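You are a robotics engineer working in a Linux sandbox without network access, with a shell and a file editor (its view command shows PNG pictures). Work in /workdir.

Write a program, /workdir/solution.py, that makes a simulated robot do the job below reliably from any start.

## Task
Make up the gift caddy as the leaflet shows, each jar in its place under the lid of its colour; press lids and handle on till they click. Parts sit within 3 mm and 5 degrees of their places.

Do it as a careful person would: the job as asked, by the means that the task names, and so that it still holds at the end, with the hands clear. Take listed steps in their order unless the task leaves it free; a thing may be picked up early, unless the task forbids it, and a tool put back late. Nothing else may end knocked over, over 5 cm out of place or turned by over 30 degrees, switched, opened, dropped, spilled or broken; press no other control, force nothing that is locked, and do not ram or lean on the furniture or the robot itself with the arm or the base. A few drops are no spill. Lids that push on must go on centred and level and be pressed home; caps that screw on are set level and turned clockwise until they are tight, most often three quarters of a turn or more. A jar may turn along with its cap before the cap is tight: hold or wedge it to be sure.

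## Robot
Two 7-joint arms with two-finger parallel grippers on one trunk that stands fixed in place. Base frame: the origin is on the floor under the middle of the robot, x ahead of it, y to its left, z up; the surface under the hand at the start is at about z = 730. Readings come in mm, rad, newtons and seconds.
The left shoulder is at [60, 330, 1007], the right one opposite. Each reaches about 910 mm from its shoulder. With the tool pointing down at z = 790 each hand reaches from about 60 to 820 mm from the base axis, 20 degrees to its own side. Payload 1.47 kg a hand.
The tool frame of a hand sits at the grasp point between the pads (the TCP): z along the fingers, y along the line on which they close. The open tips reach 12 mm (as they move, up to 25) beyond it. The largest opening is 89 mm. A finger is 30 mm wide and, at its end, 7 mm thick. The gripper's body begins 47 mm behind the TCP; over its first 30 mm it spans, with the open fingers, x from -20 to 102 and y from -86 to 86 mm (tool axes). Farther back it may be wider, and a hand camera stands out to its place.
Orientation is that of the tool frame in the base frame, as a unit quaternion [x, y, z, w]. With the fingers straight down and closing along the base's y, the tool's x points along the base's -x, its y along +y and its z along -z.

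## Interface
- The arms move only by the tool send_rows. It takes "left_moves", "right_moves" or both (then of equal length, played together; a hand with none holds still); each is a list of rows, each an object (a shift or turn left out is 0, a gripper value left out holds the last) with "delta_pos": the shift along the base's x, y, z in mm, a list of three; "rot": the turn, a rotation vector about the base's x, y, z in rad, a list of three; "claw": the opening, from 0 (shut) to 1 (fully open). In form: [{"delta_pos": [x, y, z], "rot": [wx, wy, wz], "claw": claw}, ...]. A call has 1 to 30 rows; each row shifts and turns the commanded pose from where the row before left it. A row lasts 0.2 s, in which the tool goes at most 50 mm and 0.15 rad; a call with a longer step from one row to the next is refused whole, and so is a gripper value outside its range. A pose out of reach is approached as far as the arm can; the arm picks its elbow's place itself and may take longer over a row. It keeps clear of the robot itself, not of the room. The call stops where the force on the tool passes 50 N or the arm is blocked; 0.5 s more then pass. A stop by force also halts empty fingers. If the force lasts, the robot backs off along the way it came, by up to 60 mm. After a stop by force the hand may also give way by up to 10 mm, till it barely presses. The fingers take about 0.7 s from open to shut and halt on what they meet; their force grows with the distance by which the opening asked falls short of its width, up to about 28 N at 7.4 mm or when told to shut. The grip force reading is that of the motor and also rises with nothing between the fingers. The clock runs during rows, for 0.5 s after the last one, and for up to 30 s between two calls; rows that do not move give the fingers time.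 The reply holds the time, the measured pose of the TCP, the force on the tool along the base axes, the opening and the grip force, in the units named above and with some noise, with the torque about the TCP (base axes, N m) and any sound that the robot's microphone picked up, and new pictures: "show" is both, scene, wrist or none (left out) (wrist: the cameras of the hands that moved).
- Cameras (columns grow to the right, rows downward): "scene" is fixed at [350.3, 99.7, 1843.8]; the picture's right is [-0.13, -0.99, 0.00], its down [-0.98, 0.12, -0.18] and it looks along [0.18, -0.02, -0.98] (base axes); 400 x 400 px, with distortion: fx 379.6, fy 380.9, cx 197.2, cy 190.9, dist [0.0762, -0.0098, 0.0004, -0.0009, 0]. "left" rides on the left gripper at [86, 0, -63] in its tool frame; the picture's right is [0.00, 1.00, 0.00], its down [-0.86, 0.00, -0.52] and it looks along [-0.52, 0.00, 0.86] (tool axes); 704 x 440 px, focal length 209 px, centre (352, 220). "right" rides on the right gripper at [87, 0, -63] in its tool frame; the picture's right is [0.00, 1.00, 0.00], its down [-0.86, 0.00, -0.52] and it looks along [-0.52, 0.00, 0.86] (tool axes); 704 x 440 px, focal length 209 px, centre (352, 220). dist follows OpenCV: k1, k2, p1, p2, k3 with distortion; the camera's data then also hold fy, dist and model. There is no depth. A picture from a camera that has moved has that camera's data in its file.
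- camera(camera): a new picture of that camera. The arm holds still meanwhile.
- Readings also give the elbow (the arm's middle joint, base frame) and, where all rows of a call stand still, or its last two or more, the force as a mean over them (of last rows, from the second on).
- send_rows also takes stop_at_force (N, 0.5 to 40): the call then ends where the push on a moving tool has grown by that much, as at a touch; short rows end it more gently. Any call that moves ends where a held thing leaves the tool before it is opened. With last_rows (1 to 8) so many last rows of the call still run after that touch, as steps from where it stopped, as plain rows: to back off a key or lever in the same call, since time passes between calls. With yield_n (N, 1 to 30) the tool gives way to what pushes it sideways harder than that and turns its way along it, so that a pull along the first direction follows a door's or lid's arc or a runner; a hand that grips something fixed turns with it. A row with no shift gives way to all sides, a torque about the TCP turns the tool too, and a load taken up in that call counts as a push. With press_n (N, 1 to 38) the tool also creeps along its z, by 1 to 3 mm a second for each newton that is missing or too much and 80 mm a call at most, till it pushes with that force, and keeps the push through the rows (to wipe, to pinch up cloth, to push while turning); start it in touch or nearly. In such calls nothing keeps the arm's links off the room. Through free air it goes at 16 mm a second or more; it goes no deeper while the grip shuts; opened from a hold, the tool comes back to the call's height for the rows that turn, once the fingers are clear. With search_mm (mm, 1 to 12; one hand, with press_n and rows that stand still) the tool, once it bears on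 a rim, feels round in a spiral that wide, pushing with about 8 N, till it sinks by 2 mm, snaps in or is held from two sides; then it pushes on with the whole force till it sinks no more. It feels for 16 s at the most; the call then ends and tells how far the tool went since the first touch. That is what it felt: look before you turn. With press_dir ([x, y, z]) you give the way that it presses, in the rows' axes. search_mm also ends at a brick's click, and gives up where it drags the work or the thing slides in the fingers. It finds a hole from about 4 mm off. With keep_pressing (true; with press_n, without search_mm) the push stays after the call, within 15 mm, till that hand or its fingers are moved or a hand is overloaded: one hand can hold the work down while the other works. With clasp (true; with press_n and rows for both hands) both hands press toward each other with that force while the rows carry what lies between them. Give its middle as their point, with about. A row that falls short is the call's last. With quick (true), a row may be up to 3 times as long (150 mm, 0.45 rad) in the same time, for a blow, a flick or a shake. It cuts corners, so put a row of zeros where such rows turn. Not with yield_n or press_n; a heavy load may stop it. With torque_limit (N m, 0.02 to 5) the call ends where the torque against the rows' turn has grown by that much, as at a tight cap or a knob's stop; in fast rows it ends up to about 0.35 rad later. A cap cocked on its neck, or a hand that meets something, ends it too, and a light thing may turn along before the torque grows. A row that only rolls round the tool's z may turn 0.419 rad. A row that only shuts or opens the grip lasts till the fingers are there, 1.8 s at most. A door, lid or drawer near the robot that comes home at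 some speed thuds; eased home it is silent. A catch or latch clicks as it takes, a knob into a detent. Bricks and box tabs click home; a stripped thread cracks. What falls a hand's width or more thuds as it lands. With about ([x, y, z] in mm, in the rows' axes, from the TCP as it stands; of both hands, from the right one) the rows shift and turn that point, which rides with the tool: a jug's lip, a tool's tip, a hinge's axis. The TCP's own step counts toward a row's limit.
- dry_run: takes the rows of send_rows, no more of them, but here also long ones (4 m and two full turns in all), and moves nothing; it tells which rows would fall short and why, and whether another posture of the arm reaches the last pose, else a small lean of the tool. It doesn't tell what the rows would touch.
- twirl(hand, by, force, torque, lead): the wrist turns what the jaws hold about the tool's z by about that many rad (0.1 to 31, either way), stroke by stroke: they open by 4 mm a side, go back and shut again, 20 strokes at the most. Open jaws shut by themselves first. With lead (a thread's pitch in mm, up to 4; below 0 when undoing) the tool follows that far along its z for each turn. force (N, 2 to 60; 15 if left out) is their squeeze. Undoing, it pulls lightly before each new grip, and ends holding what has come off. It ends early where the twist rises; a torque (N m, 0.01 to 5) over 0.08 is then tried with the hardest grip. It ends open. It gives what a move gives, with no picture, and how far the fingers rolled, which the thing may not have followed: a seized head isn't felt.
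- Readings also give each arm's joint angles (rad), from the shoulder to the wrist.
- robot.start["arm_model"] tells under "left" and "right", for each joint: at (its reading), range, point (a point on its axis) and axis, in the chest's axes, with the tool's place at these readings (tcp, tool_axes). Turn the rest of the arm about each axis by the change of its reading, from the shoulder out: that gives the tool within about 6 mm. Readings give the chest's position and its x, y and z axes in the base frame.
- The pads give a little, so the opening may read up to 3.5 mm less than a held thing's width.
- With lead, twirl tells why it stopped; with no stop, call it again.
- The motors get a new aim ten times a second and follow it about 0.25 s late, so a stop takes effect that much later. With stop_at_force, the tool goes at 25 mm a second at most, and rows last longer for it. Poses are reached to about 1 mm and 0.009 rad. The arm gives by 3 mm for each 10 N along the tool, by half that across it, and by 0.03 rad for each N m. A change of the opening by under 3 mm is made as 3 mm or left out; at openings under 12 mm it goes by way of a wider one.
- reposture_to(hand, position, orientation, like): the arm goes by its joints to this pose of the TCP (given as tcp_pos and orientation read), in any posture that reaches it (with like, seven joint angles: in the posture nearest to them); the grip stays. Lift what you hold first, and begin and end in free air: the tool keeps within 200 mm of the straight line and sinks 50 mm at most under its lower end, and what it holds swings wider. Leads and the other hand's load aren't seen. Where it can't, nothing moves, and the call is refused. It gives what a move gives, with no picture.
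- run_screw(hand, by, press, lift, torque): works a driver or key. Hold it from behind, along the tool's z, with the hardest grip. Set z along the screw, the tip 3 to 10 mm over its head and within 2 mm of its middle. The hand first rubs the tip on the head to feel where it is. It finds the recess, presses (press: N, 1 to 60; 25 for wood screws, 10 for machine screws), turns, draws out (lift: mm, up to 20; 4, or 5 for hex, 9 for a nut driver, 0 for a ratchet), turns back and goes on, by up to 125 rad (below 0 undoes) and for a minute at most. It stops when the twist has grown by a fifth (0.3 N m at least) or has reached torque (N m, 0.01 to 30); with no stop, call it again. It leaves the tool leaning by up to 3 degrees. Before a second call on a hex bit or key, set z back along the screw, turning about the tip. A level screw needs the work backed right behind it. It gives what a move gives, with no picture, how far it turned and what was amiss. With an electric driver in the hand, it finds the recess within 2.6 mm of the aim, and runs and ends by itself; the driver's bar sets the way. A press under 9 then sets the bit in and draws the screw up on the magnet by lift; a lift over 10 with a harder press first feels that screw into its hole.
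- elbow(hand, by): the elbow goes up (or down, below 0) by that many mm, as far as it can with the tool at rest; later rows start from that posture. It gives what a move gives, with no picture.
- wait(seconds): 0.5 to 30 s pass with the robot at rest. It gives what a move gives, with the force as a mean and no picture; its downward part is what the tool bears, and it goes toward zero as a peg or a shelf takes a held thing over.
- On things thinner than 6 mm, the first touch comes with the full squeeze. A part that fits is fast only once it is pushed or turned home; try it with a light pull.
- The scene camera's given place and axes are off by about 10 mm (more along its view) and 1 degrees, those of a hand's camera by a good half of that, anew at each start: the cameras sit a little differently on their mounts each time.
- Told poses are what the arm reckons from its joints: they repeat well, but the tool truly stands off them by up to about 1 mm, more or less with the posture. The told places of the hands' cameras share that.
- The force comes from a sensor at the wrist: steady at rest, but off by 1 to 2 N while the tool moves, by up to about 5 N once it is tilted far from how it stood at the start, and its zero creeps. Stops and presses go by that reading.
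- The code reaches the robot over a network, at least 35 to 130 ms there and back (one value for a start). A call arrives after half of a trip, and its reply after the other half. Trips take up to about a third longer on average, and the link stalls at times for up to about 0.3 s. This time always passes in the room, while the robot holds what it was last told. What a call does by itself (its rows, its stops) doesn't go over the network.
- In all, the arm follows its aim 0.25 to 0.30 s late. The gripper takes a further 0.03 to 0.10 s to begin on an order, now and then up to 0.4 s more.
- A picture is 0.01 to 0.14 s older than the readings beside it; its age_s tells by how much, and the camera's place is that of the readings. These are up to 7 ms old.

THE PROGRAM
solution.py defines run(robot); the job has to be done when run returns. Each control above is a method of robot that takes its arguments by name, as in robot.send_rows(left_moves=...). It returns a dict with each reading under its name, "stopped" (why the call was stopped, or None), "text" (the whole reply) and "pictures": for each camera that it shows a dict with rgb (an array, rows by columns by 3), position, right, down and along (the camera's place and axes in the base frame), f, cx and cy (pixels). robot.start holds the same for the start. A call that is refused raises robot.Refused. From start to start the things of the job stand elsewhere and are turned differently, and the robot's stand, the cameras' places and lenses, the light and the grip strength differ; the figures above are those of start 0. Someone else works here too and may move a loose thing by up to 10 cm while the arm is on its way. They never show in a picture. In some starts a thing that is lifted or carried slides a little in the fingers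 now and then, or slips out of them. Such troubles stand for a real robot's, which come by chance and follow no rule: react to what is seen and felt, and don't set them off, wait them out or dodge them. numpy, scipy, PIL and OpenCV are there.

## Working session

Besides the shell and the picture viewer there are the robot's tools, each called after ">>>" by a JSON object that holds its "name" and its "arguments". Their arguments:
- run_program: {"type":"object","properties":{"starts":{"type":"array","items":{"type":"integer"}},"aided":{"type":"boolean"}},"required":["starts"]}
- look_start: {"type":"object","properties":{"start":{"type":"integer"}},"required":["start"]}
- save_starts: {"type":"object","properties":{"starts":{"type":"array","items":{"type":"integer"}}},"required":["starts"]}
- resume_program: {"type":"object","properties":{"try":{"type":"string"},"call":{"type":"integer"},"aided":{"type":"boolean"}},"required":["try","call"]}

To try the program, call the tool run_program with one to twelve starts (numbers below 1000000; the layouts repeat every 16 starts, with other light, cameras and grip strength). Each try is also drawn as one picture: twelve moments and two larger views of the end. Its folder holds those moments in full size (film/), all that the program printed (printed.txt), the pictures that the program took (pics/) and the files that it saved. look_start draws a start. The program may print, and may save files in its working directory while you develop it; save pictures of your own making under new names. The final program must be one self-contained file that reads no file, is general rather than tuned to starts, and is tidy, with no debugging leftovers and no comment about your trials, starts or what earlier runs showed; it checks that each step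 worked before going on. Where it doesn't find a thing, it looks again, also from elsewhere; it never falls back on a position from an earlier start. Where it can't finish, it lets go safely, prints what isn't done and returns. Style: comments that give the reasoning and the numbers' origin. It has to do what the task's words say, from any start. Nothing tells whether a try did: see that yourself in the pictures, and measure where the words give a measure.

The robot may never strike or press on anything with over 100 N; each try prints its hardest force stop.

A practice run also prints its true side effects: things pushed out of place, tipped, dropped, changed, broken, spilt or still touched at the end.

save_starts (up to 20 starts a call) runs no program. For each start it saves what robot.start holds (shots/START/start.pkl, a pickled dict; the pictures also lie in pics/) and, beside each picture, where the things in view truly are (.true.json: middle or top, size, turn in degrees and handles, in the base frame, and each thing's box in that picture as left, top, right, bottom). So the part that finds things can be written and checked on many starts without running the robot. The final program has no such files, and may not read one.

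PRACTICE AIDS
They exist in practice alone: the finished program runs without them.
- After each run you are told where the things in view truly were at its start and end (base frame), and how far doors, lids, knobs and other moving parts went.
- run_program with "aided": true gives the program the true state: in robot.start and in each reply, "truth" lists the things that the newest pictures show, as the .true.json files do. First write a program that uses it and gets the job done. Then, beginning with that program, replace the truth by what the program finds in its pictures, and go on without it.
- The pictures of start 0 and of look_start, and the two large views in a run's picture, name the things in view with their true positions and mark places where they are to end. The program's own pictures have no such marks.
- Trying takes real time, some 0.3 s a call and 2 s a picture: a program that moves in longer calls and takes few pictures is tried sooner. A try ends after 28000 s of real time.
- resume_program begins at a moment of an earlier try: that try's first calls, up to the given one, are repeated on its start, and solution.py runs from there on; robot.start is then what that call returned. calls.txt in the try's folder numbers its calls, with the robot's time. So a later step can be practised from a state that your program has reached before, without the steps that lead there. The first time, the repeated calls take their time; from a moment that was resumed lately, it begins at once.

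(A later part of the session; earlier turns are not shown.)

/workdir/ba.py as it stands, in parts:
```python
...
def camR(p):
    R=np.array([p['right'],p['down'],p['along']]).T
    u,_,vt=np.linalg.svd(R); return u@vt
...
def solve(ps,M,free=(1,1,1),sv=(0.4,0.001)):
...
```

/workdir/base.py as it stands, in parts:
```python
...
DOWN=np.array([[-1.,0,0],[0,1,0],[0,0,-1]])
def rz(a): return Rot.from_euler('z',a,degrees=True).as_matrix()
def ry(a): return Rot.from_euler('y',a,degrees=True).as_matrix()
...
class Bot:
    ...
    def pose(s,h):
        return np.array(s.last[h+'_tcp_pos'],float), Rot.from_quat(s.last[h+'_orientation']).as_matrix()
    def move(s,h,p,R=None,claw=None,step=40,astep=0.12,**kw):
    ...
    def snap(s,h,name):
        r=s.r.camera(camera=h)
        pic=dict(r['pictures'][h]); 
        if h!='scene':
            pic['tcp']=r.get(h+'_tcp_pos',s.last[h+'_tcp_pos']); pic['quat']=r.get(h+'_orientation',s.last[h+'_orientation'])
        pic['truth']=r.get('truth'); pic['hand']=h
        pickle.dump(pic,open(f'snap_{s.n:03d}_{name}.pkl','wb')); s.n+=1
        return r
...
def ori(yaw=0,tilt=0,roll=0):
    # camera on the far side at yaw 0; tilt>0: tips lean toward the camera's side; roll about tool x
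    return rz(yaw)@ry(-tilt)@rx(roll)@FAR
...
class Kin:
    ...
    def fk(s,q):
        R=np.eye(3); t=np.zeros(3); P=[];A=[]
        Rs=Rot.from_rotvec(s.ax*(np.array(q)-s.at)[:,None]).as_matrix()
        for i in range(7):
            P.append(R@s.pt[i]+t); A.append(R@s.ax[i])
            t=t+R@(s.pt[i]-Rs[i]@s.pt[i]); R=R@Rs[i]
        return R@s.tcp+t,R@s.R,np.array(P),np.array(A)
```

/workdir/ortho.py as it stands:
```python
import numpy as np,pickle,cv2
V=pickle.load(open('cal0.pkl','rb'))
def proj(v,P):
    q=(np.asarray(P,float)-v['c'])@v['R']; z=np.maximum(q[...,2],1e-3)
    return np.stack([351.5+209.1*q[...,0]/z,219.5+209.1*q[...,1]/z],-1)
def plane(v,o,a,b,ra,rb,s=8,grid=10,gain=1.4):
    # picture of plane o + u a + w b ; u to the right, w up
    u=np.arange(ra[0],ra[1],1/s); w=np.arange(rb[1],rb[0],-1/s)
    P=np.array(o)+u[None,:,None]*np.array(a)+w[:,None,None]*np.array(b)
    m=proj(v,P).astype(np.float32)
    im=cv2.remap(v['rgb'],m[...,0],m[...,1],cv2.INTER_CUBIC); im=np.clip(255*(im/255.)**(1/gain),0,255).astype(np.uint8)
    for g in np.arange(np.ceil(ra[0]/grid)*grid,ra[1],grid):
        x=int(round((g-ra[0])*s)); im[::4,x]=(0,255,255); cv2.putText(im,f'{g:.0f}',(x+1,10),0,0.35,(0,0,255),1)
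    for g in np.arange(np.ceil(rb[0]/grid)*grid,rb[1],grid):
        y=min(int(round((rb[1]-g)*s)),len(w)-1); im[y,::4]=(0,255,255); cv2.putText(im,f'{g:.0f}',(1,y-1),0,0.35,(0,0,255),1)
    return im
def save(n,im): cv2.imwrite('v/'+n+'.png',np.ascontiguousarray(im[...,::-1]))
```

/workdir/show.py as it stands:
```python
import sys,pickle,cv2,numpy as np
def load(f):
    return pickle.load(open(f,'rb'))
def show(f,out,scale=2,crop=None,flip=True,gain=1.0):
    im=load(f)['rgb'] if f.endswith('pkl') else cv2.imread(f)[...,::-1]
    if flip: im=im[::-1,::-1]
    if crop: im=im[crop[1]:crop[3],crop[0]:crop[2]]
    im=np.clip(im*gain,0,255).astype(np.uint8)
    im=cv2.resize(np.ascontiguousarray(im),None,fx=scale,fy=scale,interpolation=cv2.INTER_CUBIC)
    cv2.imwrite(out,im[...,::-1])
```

View /workdir/v/o1.png

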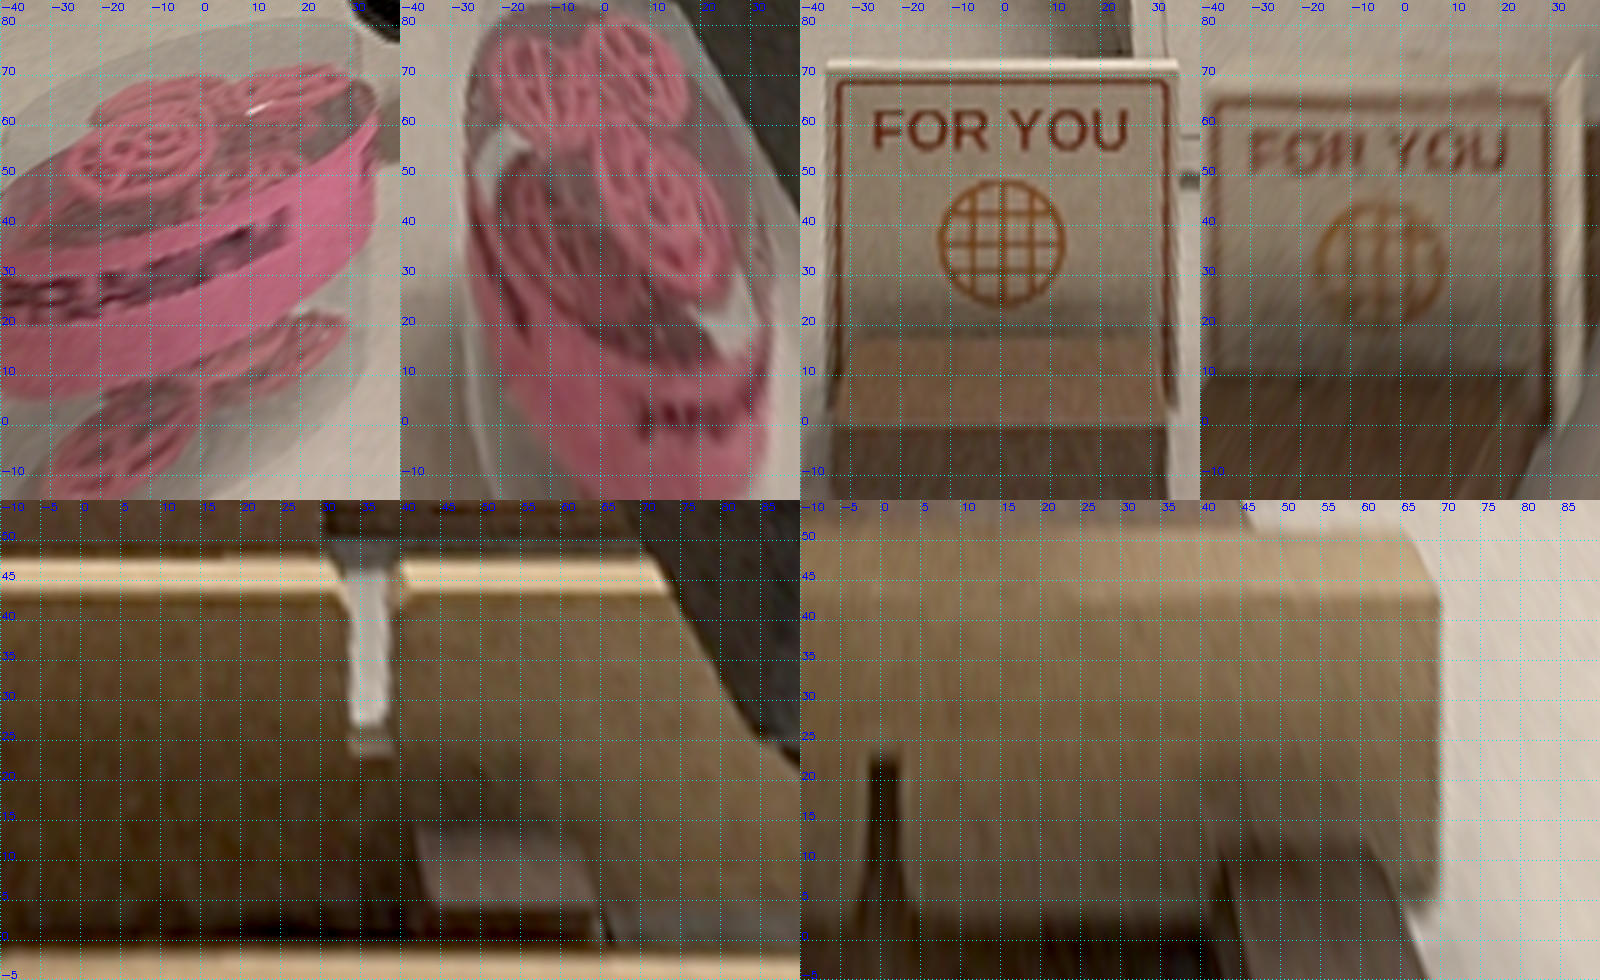

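View /workdir/v/o2.png

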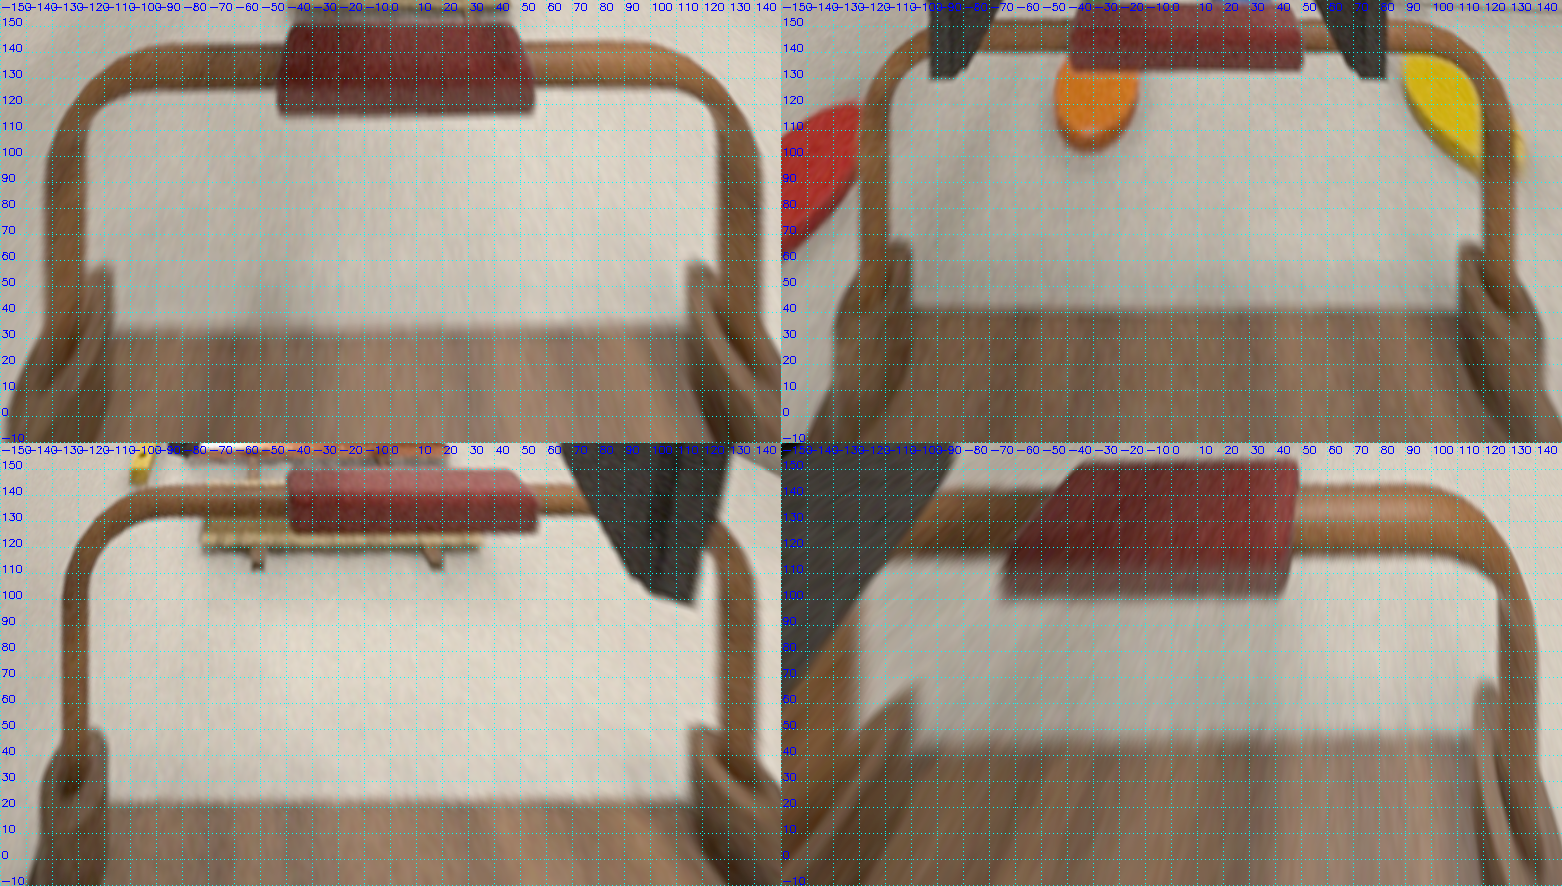

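```bash
cd /workdir; cat base.py > solution.py; cat >> solution.py <<'E'
def ik(k,p,R,q):
    q=np.array(q,float)
    for it in range(200):
        p0,R0,P,A=k.fk(q)
        J=np.vstack([np.cross(A,p0-P).T/1000,A.T]); e=np.r_[(p-p0)/1000,Rot.from_matrix(R@R0.T).as_rotvec()]
        dq=J.T@np.linalg.solve(J@J.T+1e-5*np.eye(6),e); q+=dq*min(1,0.2/(abs(dq).max()+1e-9))
    return q
def run(robot):
    np.set_printoptions(precision=3,suppress=True,linewidth=150)
    b=Bot(robot); k=Kin(robot.start,'left')
    p=np.array([470,60,900.]); R=ori(0); q=ik(k,p,R,[0.6,0.3,0,1.9,0,1.1,0.6])
    b.move('left',[470,160,1000],rz(90)@DOWN)
    b.last=robot.reposture_to(hand='left',position=list(p),orientation=list(Rot.from_matrix(R).as_quat()),like=list(q))
    b.move('right',[480,-280,1020],DOWN)
    # right camera looks sideways at the left hand
    R=rz(90)@ry(-55)@DOWN
    b.move('right',[480,-280,1020],rz(0)@ry(0)@DOWN)
    b.move('right',[480,-260,1020],rz(-90)@DOWN)
    b.move('right',[480,-260,1020],rz(-180)@DOWN)
    b.move('right',[470,-230,1020],rz(90)@DOWN)
    b.move('right',[470,-130,1030],rz(90)@ry(-45)@DOWN)
    def both(n):
        r=b.snap('right',n); pickle.dump((b.pose('left'),b.last['left_opening'],b.last['left_joint angles']),open(f'pose_{n}.pkl','wb'))
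    both('side')
    b.move('left',p,ori(90)); both('back')
    b.move('left',p,ori(90),claw=0.65); both('back58')
    b.move('left',p,ori(90),claw=0.1); both('back9')
    b.move('right',[450,-300,1030],rz(90)@DOWN)
    b.move('left',[400,100,800],ori(0),claw=0)
    for c in (0,0.6,1):
        b.move('left',[400,100,765],ori(0),claw=c)
        r=b.move('left',[400,100,735],ori(0),step=2,stop_at_force=3); print(c,r['left_tcp_pos'],r['left_force'],r['left_opening'],r['t'])
        r=robot.wait(seconds=0.5); b.last=r; print(r['left_tcp_pos'],r['left_force'])
    b.move('left',[400,100,900],ori(0))
E
```

```text
(no output)
```

>>> {"name": "run_program", "arguments": {"starts": [0]}}

```text
start 0: the program ran to its end; ended at 49 s after 27 calls; force stops 0; side effects: none; picture: runs/006_start0/film.png
truly, at the start (base frame, mm): gift caddy middle [716.0, 80.0, 753.0], turned -90.0 degrees; long divider middle [590.0, 80.0, 754.0], turned -90.0 degrees; short divider middle [510.0, 80.0, 754.0], turned -90.0 degrees; short divider middle [550.0, 80.0, 754.0], turned -90.0 degrees; red cracker jar middle [742.0, 268.0, 765.0], turned 173.0 degrees; yellow cracker jar middle [538.0, 293.0, 765.0], turned -156.0 degrees; green cracker jar middle [659.0, 391.0, 765.0], turned 43.0 degrees; pink cracker jar middle [633.0, 262.0, 765.0], turned 178.0 degrees; blue cracker jar middle [431.0, 234.0, 765.0], turned -166.0 degrees; orange cracker jar middle [491.0, 425.0, 765.0], turned -156.0 degrees; gift card middle [810.0, 325.0, 768.0], turned -90.0 degrees; red jar lid middle [449.0, -240.0, 737.0], turned -152.0 degrees; yellow jar lid middle [844.0, -209.0, 737.0], turned 31.0 degrees; green jar lid middle [594.0, -104.0, 737.0], turned -96.0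 degrees; pink jar lid middle [408.0, -28.0, 737.0], turned 45.0 degrees; blue jar lid middle [723.0, -121.0, 737.0], turned -73.0 degrees
truly, at the end (base frame, mm): gift caddy middle [716.0, 80.0, 753.0], turned -90.0 degrees; long divider middle [590.0, 80.0, 754.0], turned -90.0 degrees; short divider middle [510.0, 80.0, 754.0], turned -90.0 degrees; short divider middle [550.0, 80.0, 754.0], turned -90.0 degrees; red cracker jar middle [742.0, 268.0, 765.0], turned 173.0 degrees; yellow cracker jar middle [538.0, 293.0, 765.0], turned -156.0 degrees; green cracker jar middle [659.0, 391.0, 765.0], turned 43.0 degrees; pink cracker jar middle [633.0, 262.0, 765.0], turned 178.0 degrees; blue cracker jar middle [431.0, 234.0, 765.0], turned -166.0 degrees; orange cracker jar middle [491.0, 425.0, 765.0], turned -156.0 degrees; gift card middle [810.0, 325.0, 768.0], turned -90.0 degrees; red jar lid middle [449.0, -240.0, 737.0], turned -152.0 degrees; yellow jar lid middle [844.0, -209.0, 737.0], turned 31.0 degrees; green jar lid middle [594.0, -104.0, 737.0], turned -96.0 degrees; pink jar lid middle [408.0, -28.0, 737.0], turned 45.0 degrees; blue jar lid middle [723.0, -121.0, 737.0], turned -73.0 degrees
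30 1030] err [ 0.5 -0.3 -0.7] [-0.03  0.04  0.11] F [0.1, 0.1, 0.1] q [-2.026, 0.312, 2.244, 2.248, 0.63, 1.002, 1.464]
left to [470.  60. 900.] err [-0.3 -0.2 -0.2] [0.24 0.08 0.32] F [0.3, -0.2, -0.2] q [0.672, 0.147, -0.093, 2.065, 0.014, 0.934, 2.15]
left to [470.  60. 900.] err [ 0.7  0.1 -0.3] [-0.16  0.16 -0.32] F [0.3, 0.3, 0.0] q [0.668, 0.147, -0.091, 2.065, 0.023, 0.93, 2.129]
left to [470.  60. 900.] err [-0.5  0.1  0.4] [ 0.16 -0.32  0.16] F [0.3, 0.2, 0.1] q [0.672, 0.141, -0.091, 2.073, 0.009, 0.925, 2.15]
right to [ 450 -300 1030] err [-0.3  0.3  0.6] [-0.   -0.32 -0.16] F [0.1, 0.2, -0.2] q [-2.356, 0.375, 2.538, 2.161, -0.22, 1.297, 1.848]
left to [400 100 800] err [-0.7  0.3 -0.5] [ 0.11 -0.11 -0.34] F [0.1, -0.2, 0.1] q [0.571, 0.108, 0.024, 2.463, -0.01, 0.571, 0.599]
left to [400 100 765] err [0.  0.7 0. ] [0.11 0.46 0.34] F [0.0, 0.3, -0.4] q [0.567, 0.208, 0.024, 2.464, -0.007, 0.475, 0.604]
STOPPED stopped in row 8 (left hand): the force on the tool changed by as much as was asked; the commanded pose now lies on the row's line, as far along as the tool got
left to [400 100 735] err [ 0.2  0.6 19.6] [0.11 0.34 0.34] F [0.5, -0.1, 0.2] q [0.567, 0.239, 0.024, 2.466, -0.01, 0.442, 0.606]
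0 [400.2, 100.6, 754.6] [0.5, -0.1, 0.2] 0.0 35.5
[400.1, 100.5, 754.6] [0.4, -0.3, 0.0]
left to [400 100 765] err [-0.2 -0.4  0. ] [ 0.   -0.34 -0.11] F [0.3, -0.1, 0.2] q [0.571, 0.206, 0.024, 2.473, -0.017, 0.459, 0.609]
STOPPED stopped in row 9 (left hand): the force on the tool changed by as much as was asked; the commanded pose now lies on the row's line, as far along as the tool got
left to [400 100 735] err [ 0.1 -0.7 17.4] [ 0.   -0.34 -0.23] F [0.1, -0.1, 0.5] q [0.571, 0.244, 0.024, 2.471, -0.021, 0.422, 0.611]
0.6 [400.1, 99.3, 752.4] [0.1, -0.1, 0.5] 53.1 40.3
[400.0, 99.4, 752.4] [0.2, 0.1, 0.3]
left to [400 100 765] err [ 0.1  0.4 -0.6] [-0.46  0.34 -0.23] F [0.3, -0.2, -0.2] q [0.557, 0.208, 0.033, 2.47, 0.003, 0.464, 0.583]
STOPPED stopped in row 13 (left hand): the force on the tool changed by as much as was asked; the commanded pose now lies on the row's line, as far along as the tool got
left to [400 100 735] err [-0.2  0.4  7.2] [0.11 0.23 0.34] F [0.5, 0.1, 0.1] q [0.565, 0.276, 0.026, 2.464, -0.014, 0.405, 0.609]
1 [399.8, 100.4, 742.2] [0.5, 0.1, 0.1] 88.8 46.0
[399.6, 100.4, 742.2] [0.4, 0.2, 0.0]
left to [400 100 900] err [1.  0.3 0.2] [-0.11 -0.11 -0.11] F [0.2, 0.0, -0.2] q [0.555, -0.11, 0.037, 2.367, 0.007, 0.881, 0.585]
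```

```bash
cd /workdir; python3 -c "
from ortho import *
from ba import camR,Rot
def cal(n):
    import glob
    p=pickle.load(open(glob.glob(f'runs/006_start0/snap*_{n}.pkl')[0],'rb')); R=camR(p)
    return dict(rgb=p['rgb'],c=p['position']+R@[-0.743,8.038,-10.371],R=R@Rot.from_rotvec(np.radians([0.062,0.675,0.592])).as_matrix()),pickle.load(open(f'runs/006_start0/pose_{n}.pkl','rb'))
ims=[]
for n,ax in(('side',0),('back',1),('back58',1),('back9',1)):
    v,((p,R),o,q)=cal(n); print(v['c'],p)
    ims.append(plane(v,p,R[:,ax],-R[:,2],(-100,130) if n=='side' else (-100,100) if n=='back' else (-70,70),(-30,270),2.4,20))
save('o1',np.hstack(ims))
save('o2',plane(V['l_card14'],[810,400,730],[0,-1,0],[1,0,0],(-260,100),(-100,250),1.6,20))
"
```

```text
[ 471.48559363 -244.73230974 1023.99405241] [469.9  60.1 899.8]
[ 471.48229984 -244.82729557 1024.09826236] [469.7  59.8 899.8]
[ 471.48230785 -244.82721133 1024.09832823] [470.7  60.1 899.7]
[ 471.48230785 -244.82721133 1024.09832823] [469.5  60.1 900.4]
```

View /workdir/v/o1.png

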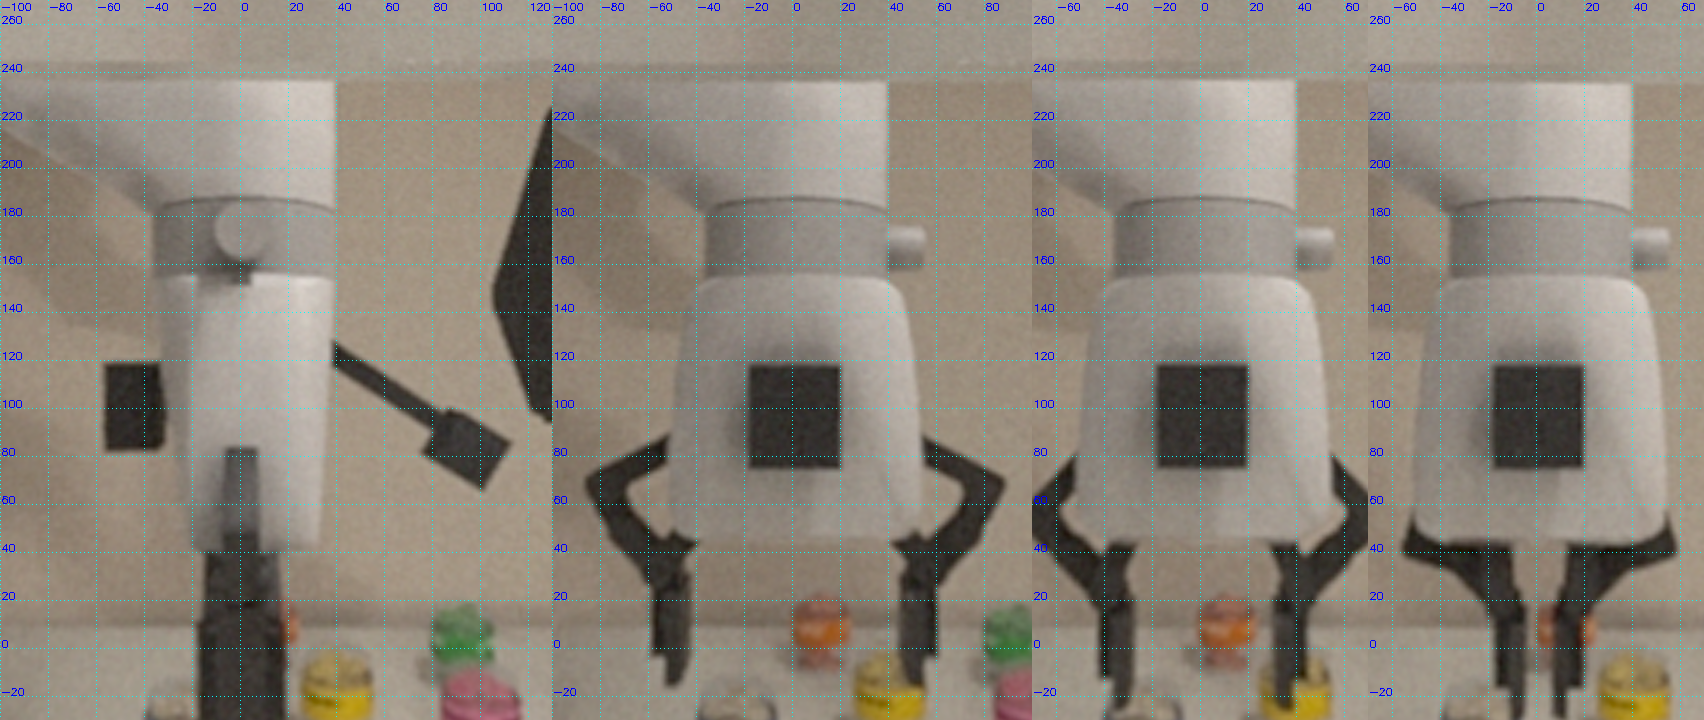

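View /workdir/v/o2.png

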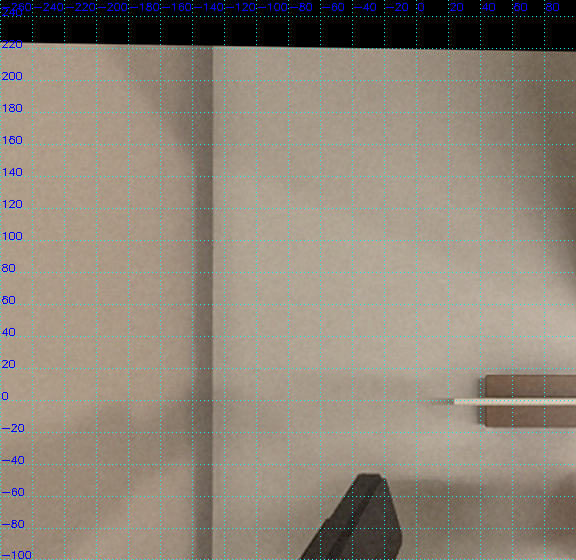

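```bash
cd /workdir
cat > exp.py <<'E'
def ik(k,p,R):
    o=p-247*R[:,2]-k.pt[0]; az=np.arctan2(o[1],o[0]); s=np.sign(k.ax[0][2])
    yaw=np.arctan2(R[0,1],-R[1,1])
    q=np.array([s*az,0.4,0,1.8,0,1.0,-s*((yaw-az+np.pi)%(2*np.pi)-np.pi)])
    for it in range(200):
        p0,R0,P,A=k.fk(q)
        J=np.vstack([np.cross(A,p0-P).T/1000,A.T]); e=np.r_[(p-p0)/1000,Rot.from_matrix(R@R0.T).as_rotvec()]
        dq=J.T@np.linalg.solve(J@J.T+1e-5*np.eye(6),e); q+=dq*min(1,0.2/(abs(dq).max()+1e-9))
    return q
def tip(o):
    y=35.465-(88.8-o)/2; return 12.2+np.sqrt(55**2-y*y)-42.04
class X(Bot):
    def __init__(s,robot):
        super().__init__(robot); s.k={h:Kin(robot.start,h) for h in('left','right')}; s.cmd={h:s.pose(h) for h in s.k}
    def go(s,h,p,R):
        q=ik(s.k[h],np.array(p,float),R)
        s.last=s.r.reposture_to(hand=h,position=[float(v) for v in p],orientation=list(Rot.from_matrix(R).as_quat()),like=list(q))
        s.cmd[h]=(np.array(p,float),R); s.rep(h,'go',p)
    def rep(s,h,tag,p):
        r=s.last; print(f"{r['t']} {h[0]} {tag} {np.round(p,1)} e{np.round(s.pose(h)[0]-p,1)} F{r[h+'_force']} T{r[h+'_wrist_torque']} o{r[h+'_opening']} g{r[h+'_finger_force']}",(r['stopped'] or '')[:70],[ (k,v) for k,v in r.items() if k not in s.r.start and 'allow' not in k])
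    def ln(s,h,p,R=None,claw=None,step=35,extra=0,**kw):
        p0,R0=s.cmd[h]; R=R0 if R is None else R; p=np.array(p,float)
        d=p-p0; w=Rot.from_matrix(R@R0.T).as_rotvec()
        n=int(max(1,np.ceil(np.linalg.norm(d)/step),np.ceil(np.linalg.norm(w)/0.12)))
        row={'delta_pos':list(d/n),'rot':list(w/n)}
        if claw is not None: row['claw']=claw/88.8
        s.last=s.r.send_rows(**{h+'_moves':[row]*n+[{}]*extra},**kw)
        s.cmd[h]=s.pose(h) if s.last['stopped'] or 'press_n' in kw else (p,R)
        s.rep(h,'ln',p); return s.last
    def by(s,h,d,**kw): return s.ln(h,s.cmd[h][0]+d,**kw)
    def grip(s,h,o): return s.ln(h,s.cmd[h][0],claw=o)
    def pics(s,n):
        s.snap('left',n+'L'); s.snap('right',n+'R')
def at(tp,R,o): return np.array(tp,float)-tip(o)*R[:,2]
U=np.array([0,0,1.])
E
cat base.py exp.py > solution.py; cat >> solution.py <<'E'
def run(robot):
    np.set_printoptions(precision=3,suppress=True,linewidth=150)
    b=X(robot); L='left'; Rr='right'
    b.go(Rr,[520,-220,1000],ori(0)); b.go(L,[520,200,1000],ori(0))
    b.go(Rr,[560,-130,900],rz(50)@ry(-25)@DOWN@rz(0)) if 0 else b.go(Rr,[600,-130,900],ori(-125,-15))
    # long divider
    R=ori(-90,10); p=at([590,80,758],R,4)
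    b.go(L,p+70*U,R); b.grip(L,26); b.pics('preLong'); b.ln(L,p,stop_at_force=5); b.grip(L,0); b.pics('gripLong')
    b.by(L,62*U,step=20); g=at([720,80,760],R,4); b.ln(L,g+60*U); b.ln(L,g+48*U); b.pics('hovLong')
    b.ln(L,g-3*U,step=4,stop_at_force=5); b.grip(L,26); b.by(L,70*U); b.pics('doneLong')
    for x,y in((550,80-36),(510,80+36)):
        R=ori(-90,12); p=at([x,80+25,758],R,4)
        b.go(L,p+70*U,R); b.ln(L,p,stop_at_force=5); b.grip(L,0)
        b.by(L,62*U,step=20); R=ori(0,12); g=at([720-25,y,760],R,4); b.ln(L,g+60*U,R); b.ln(L,g+48*U); b.pics('hovShort')
        b.ln(L,g-3*U,step=4,stop_at_force=5); b.grip(L,26); b.by(L,70*U); b.pics('doneShort')
    J=dict(red=(742,268,756,152),yellow=(538,293,756,80),green=(659,391,756,8),pink=(633,262,684,152),blue=(431,234,684,80),orange=(491,425,684,8))
    b.go(Rr,[520,-220,1000],ori(0))
    for c,(x,y,gx,gy) in J.items():
        t=22 if gx>700 else 12
        R=ori(-20,t); p=at([x,y,781],R,54)
        b.by(L,40*U,claw=80); b.go(L,p+80*U,R); b.snap(L,'preJar'+c); b.ln(L,p,stop_at_force=5); b.grip(L,0)
        b.by(L,90*U,step=20); R=ori(-45,t); g=at([gx,gy,787],R,54); b.ln(L,g+80*U,R); b.snap(L,'hovJar'+c)
        b.ln(L,g+10*U,step=15); b.ln(L,g-3*U,step=2,stop_at_force=4); b.grip(L,62); b.by(L,50*U); b.snap(L,'doneJar'+c)
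    b.go(L,[520,200,1000],ori(0))
E
```

```text
(no output)
```

>>> {"name": "run_program", "arguments": {"starts": [0]}}

```text
start 0: the program ran to its end; ended at 191 s after 127 calls; force stops 0; side effects: none; picture: runs/007_start0/film.png
truly, at the start (base frame, mm): gift caddy middle [716.0, 80.0, 753.0], turned -90.0 degrees; long divider middle [590.0, 80.0, 754.0], turned -90.0 degrees; short divider middle [510.0, 80.0, 754.0], turned -90.0 degrees; short divider middle [550.0, 80.0, 754.0], turned -90.0 degrees; red cracker jar middle [742.0, 268.0, 765.0], turned 173.0 degrees; yellow cracker jar middle [538.0, 293.0, 765.0], turned -156.0 degrees; green cracker jar middle [659.0, 391.0, 765.0], turned 43.0 degrees; pink cracker jar middle [633.0, 262.0, 765.0], turned 178.0 degrees; blue cracker jar middle [431.0, 234.0, 765.0], turned -166.0 degrees; orange cracker jar middle [491.0, 425.0, 765.0], turned -156.0 degrees; gift card middle [810.0, 325.0, 768.0], turned -90.0 degrees; red jar lid middle [449.0, -240.0, 737.0], turned -152.0 degrees; yellow jar lid middle [844.0, -209.0, 737.0], turned 31.0 degrees; green jar lid middle [594.0, -104.0, 737.0], turned -96.0 degrees; pink jar lid middle [408.0, -28.0, 737.0], turned 45.0 degrees; blue jar lid middle [723.0, -121.0, 737.0], turned -73.0 degrees
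truly, at the end (base frame, mm): gift caddy middle [717.0, 80.0, 753.0], turned -90.0 degrees; long divider middle [720.0, 80.0, 756.0], turned -90.0 degrees; short divider middle [720.0, 116.0, 756.0], turned 0.0 degrees; short divider middle [720.0, 44.0, 756.0], turned 0.0 degrees; red cracker jar middle [757.0, 152.0, 771.0], turned 148.0 degrees; yellow cracker jar middle [756.0, 81.0, 771.0], turned 179.0 degrees; green cracker jar middle [756.0, 8.0, 771.0], turned 19.0 degrees; pink cracker jar middle [684.0, 152.0, 771.0], turned 153.0 degrees; blue cracker jar middle [685.0, 80.0, 771.0], turned 170.0 degrees; orange cracker jar middle [685.0, 7.0, 771.0], turned 179.0 degrees; gift card middle [810.0, 325.0, 768.0], turned -90.0 degrees; red jar lid middle [449.0, -240.0, 737.0], turned -152.0 degrees; yellow jar lid middle [844.0, -209.0, 737.0], turned 31.0 degrees; green jar lid middle [594.0, -104.0, 737.0], turned -96.0 degrees; pink jar lid middle [408.0, -28.0, 737.0], turned 45.0 degrees; blue jar lid middle [723.0, -121.0, 737.0], turned -73.0 degrees
[-0.01, 0.47, 0.29])]
158.9 l ln [426.7 235.6 892.6] e[-0.2 -0.1  0.2] F[-0.4, 0.2, -0.7] T[-0.02, -0.06, -0.01] o52.8 g27.7  []
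161.3 l ln [680.7  83.3 888.6] e[0.1 0.1 0.3] F[0.0, 0.5, 0.0] T[-0.06, 0.0, -0.01] o52.8 g28.3  []
163.0 l ln [680.7  83.3 818.6] e[0.8 0.1 0.8] F[-0.1, 0.2, -0.4] T[-0.01, 0.0, 0.0] o52.8 g27.6  []
165.3 l ln [680.7  83.3 805.6] e[0.4 0.1 3.6] F[0.3, 0.2, 0.2] T[-0.03, 0.02, -0.01] o52.8 g27.9 stopped in row 7 (left hand): the force on the tool changed by as much [('stopped in row 7 (left hand)', "the force on the tool changed by as much as was asked; the commanded pose now lies on the row's line, as far along as the tool got")]
166.3 l ln [681.1  83.4 809.2] e[ 0.   0.1 -0.1] F[0.4, 0.4, 0.0] T[-0.06, 0.06, -0.02] o62.1 g0.1  [('left_mean force', [0.32, 0.4, 0.14]), ('right_mean force', [0.15, 0.35, -0.17])]
167.3 l ln [681.1  83.4 859.2] e[-0.6  0.5 -0.2] F[0.3, 0.5, -0.5] T[-0.06, 0.02, -0.02] o62.1 g0.0  []
168.4 l ln [681.1  83.4 899.2] e[-0.7  0.5  0.4] F[0.4, 0.2, -0.2] T[-0.02, 0.05, -0.01] o80.1 g0.0  []
171.2 l go [486.7 426.6 882.6] e[0.3 0.  0.3] F[-0.2, 0.7, -0.2] T[-0.09, -0.03, -0.01] o80.1 g0.0  []
175.9 l ln [486.7 426.6 802.6] e[ 0.6 -0.8 -0.1] F[-0.2, 0.4, 0.1] T[-0.04, -0.01, -0.01] o80.1 g0.1  []
177.7 l ln [486.7 426.6 802.6] e[ 0.5 -0.7  0.2] F[-0.2, 0.4, 0.0] T[-0.05, 0.01, -0.01] o54.0 g27.8  [('left_mean force', [-0.19, 0.48, 0.25]), ('right_mean force', [0.08, 0.43, -0.06])]
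179.3 l ln [486.7 426.6 892.6] e[ 0.  -0.2 -0.4] F[-0.1, 0.5, -0.7] T[-0.07, -0.01, -0.02] o54.0 g28.1  []
182.9 l ln [680.7  11.3 888.6] e[-0.  -0.2 -0.8] F[0.2, 0.1, -0.7] T[-0.02, 0.03, -0.01] o54.0 g28.0  []
184.6 l ln [680.7  11.3 818.6] e[ 0.8 -0.7 -0.3] F[0.1, 0.8, -0.3] T[-0.11, 0.03, -0.01] o54.0 g28.0  []
186.8 l ln [680.7  11.3 805.6] e[ 0.8 -0.9  3.6] F[0.0, 0.4, 0.6] T[-0.05, 0.04, -0.01] o54.0 g28.2 stopped in row 7 (left hand): the force on the tool changed by as much [('stopped in row 7 (left hand)', "the force on the tool changed by as much as was asked; the commanded pose now lies on the row's line, as far along as the tool got")]
187.8 l ln [681.5  10.4 809.2] e[-0.1  0.   0. ] F[0.1, 0.4, 0.3] T[-0.04, 0.02, -0.02] o62.4 g0.1  [('left_mean force', [0.03, 0.39, 0.35]), ('right_mean force', [-0.05, 0.39, -0.06])]
188.8 l ln [681.5  10.4 859.2] e[-0.5  0.7 -0.9] F[0.1, 0.7, -0.7] T[-0.1, 0.0, -0.03] o62.4 g0.1  []
190.6 l go [ 520  200 1000] e[ 0.4  0.1 -0.2] F[-0.2, 0.7, 0.2] T[-0.08, -0.03, 0.01] o62.4 g0.1  []
```

```bash
cd /workdir; cat >> show.py <<'E'
import glob
def sheet(run,names,out='v/sheet.png',cols=3,sc=0.75,gain=1.25):
    ims=[]
    for n in names:
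        f=sorted(glob.glob(f'runs/{run}*/snap*_{n}.pkl'))[0] if not n.endswith('png') else n
        im=load(f)['rgb'] if f.endswith('pkl') else cv2.imread(f)[...,::-1]
        im=cv2.resize((255*(im/255.)**(1/gain)).astype(np.uint8),None,fx=sc,fy=sc,interpolation=cv2.INTER_AREA if sc<1 else cv2.INTER_CUBIC)
        cv2.putText(im,n.split('/')[-1],(3,12),0,0.45,(0,0,255),1); ims.append(im)
    while len(ims)%cols: ims.append(ims[0]*0)
    cv2.imwrite(out,np.vstack([np.hstack(ims[i:i+cols]) for i in range(0,len(ims),cols)])[...,::-1])
E
python3 -c "
from show import *
sheet('007',['preLongL','hovLongL','hovLongR','hovShortL','hovShortR','doneShortL','preJarred','hovJarred','doneJarred','preJarblue','hovJarorange','doneJarorange'])"; head -24 runs/007_start0/printed.txt | cut -c1-130; tail -2 runs/007_start0/calls.txt
```

```text
3.8 r go [ 520 -220 1000] e[0.5 0.  0. ] F[0.6, 0.4, 0.0] T[-0.06, 0.09, 0.0] o88.8 g0.1  []
7.9 l go [ 520  200 1000] e[ 0.3 -0.3 -0.6] F[0.1, 0.0, 0.0] T[0.0, 0.01, -0.01] o88.8 g0.0  []
11.1 r go [ 600 -130  900] e[ 0.3  0.2 -0.1] F[-0.4, 0.5, 0.1] T[-0.08, -0.06, -0.02] o88.8 g0.1  []
13.7 l go [590.   84.3 852.3] e[ 0.1 -0.4 -0. ] F[0.3, 0.4, -0.1] T[-0.07, 0.03, -0.01] o88.8 g0.0  []
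15.0 l ln [590.   84.3 852.3] e[ 0.  -0.3 -0. ] F[0.2, 0.5, 0.0] T[-0.08, 0.01, -0.01] o26.1 g0.0  [('left_mean force', [0.16, 0.4
18.5 l ln [590.   84.3 782.3] e[-0.2 -0.3 -0.1] F[0.5, -0.3, -0.2] T[0.03, 0.07, -0.01] o25.5 g0.0  []
19.8 l ln [590.   84.3 782.3] e[-0.2 -0.3 -0. ] F[0.6, -0.2, -0.1] T[0.01, 0.07, -0.01] o3.9 g25.5  [('left_mean force', [0.52, -0
21.3 l ln [590.   84.3 844.3] e[-0.5 -0.2  0.1] F[0.6, 0.2, 0.0] T[-0.02, 0.08, -0.02] o3.9 g25.9  []
22.9 l ln [720.   84.3 844.3] e[ 0.3  0.1 -0.1] F[0.5, 0.2, -0.2] T[-0.05, 0.08, -0.02] o3.9 g25.7  []
23.9 l ln [720.   84.3 832.3] e[-0.2  0.   0.3] F[0.5, 0.1, -0.1] T[-0.01, 0.07, -0.02] o3.9 g25.9  []
27.2 l ln [720.   84.3 781.3] e[0.2 0.  3.3] F[-0.6, 0.8, 3.7] T[-0.01, 0.06, -0.03] o3.9 g25.5  []
28.2 l ln [720.   84.3 781.3] e[ 0.2 -0.1 -0. ] F[0.9, 0.2, 0.3] T[-0.02, 0.12, -0.03] o26.1 g0.0  [('left_mean force', [0.43, 0.3
29.4 l ln [720.   84.3 851.3] e[-0.4 -0.2  0.3] F[0.5, 0.3, 0.6] T[-0.03, 0.07, -0.01] o26.1 g0.0  []
31.6 l go [550.  110.1 852.2] e[0.2 0.4 0.1] F[0.7, 0.5, 0.4] T[-0.06, 0.09, -0.02] o26.1 g0.1  []
35.1 l ln [550.  110.1 782.2] e[-0.3  0.4 -0.2] F[0.5, 0.2, 0.2] T[-0.03, 0.06, -0.02] o26.1 g0.1  []
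36.1 l ln [550.  110.1 782.2] e[-0.3  0.4 -0.3] F[0.4, 0.0, 0.2] T[0.01, 0.05, -0.02] o3.9 g25.7  [('left_mean force', [0.5, 0.08,
37.6 l ln [550.  110.1 844.2] e[-0.2  0.2  0.1] F[0.6, 0.0, 0.1] T[0.01, 0.09, -0.02] o3.9 g26.1  []
41.0 l ln [689.9  44.  844.2] e[0.4 0.3 0.3] F[-0.1, 0.4, -0.2] T[-0.07, -0.02, -0.03] o3.9 g25.9  []
41.8 l ln [689.9  44.  832.2] e[0.6 0.2 0.3] F[0.0, 0.2, -0.2] T[-0.03, -0.01, -0.01] o3.9 g25.6  []
45.2 l ln [689.9  44.  781.2] e[0.6 0.2 7.8] F[0.3, 0.2, 0.7] T[-0.05, -0.09, -0.02] o3.9 g25.6 stopped in row 13 (left hand): the
46.3 l ln [690.5  44.2 789. ] e[-0.4  0.1  0.4] F[0.3, 0.1, 0.2] T[-0.03, 0.05, -0.01] o26.1 g0.1  [('left_mean force', [0.3, 0.07
47.4 l ln [690.5  44.2 859. ] e[-0.4  0.6  0.2] F[0.4, 0.2, 0.0] T[-0.03, 0.04, -0.01] o26.1 g0.0  []
50.4 l go [510.  110.1 852.2] e[-0.5 -0.3  0.4] F[0.7, 0.2, 0.3] T[-0.01, 0.11, -0.02] o26.1 g0.1  []
53.8 l ln [510.  110.1 782.2] e[0.  0.1 0.1] F[0.7, -0.1, 0.5] T[0.03, 0.08, -0.02] o26.1 g0.1  []
126 188.9 s camera
127 190.6 s reposture_to
```

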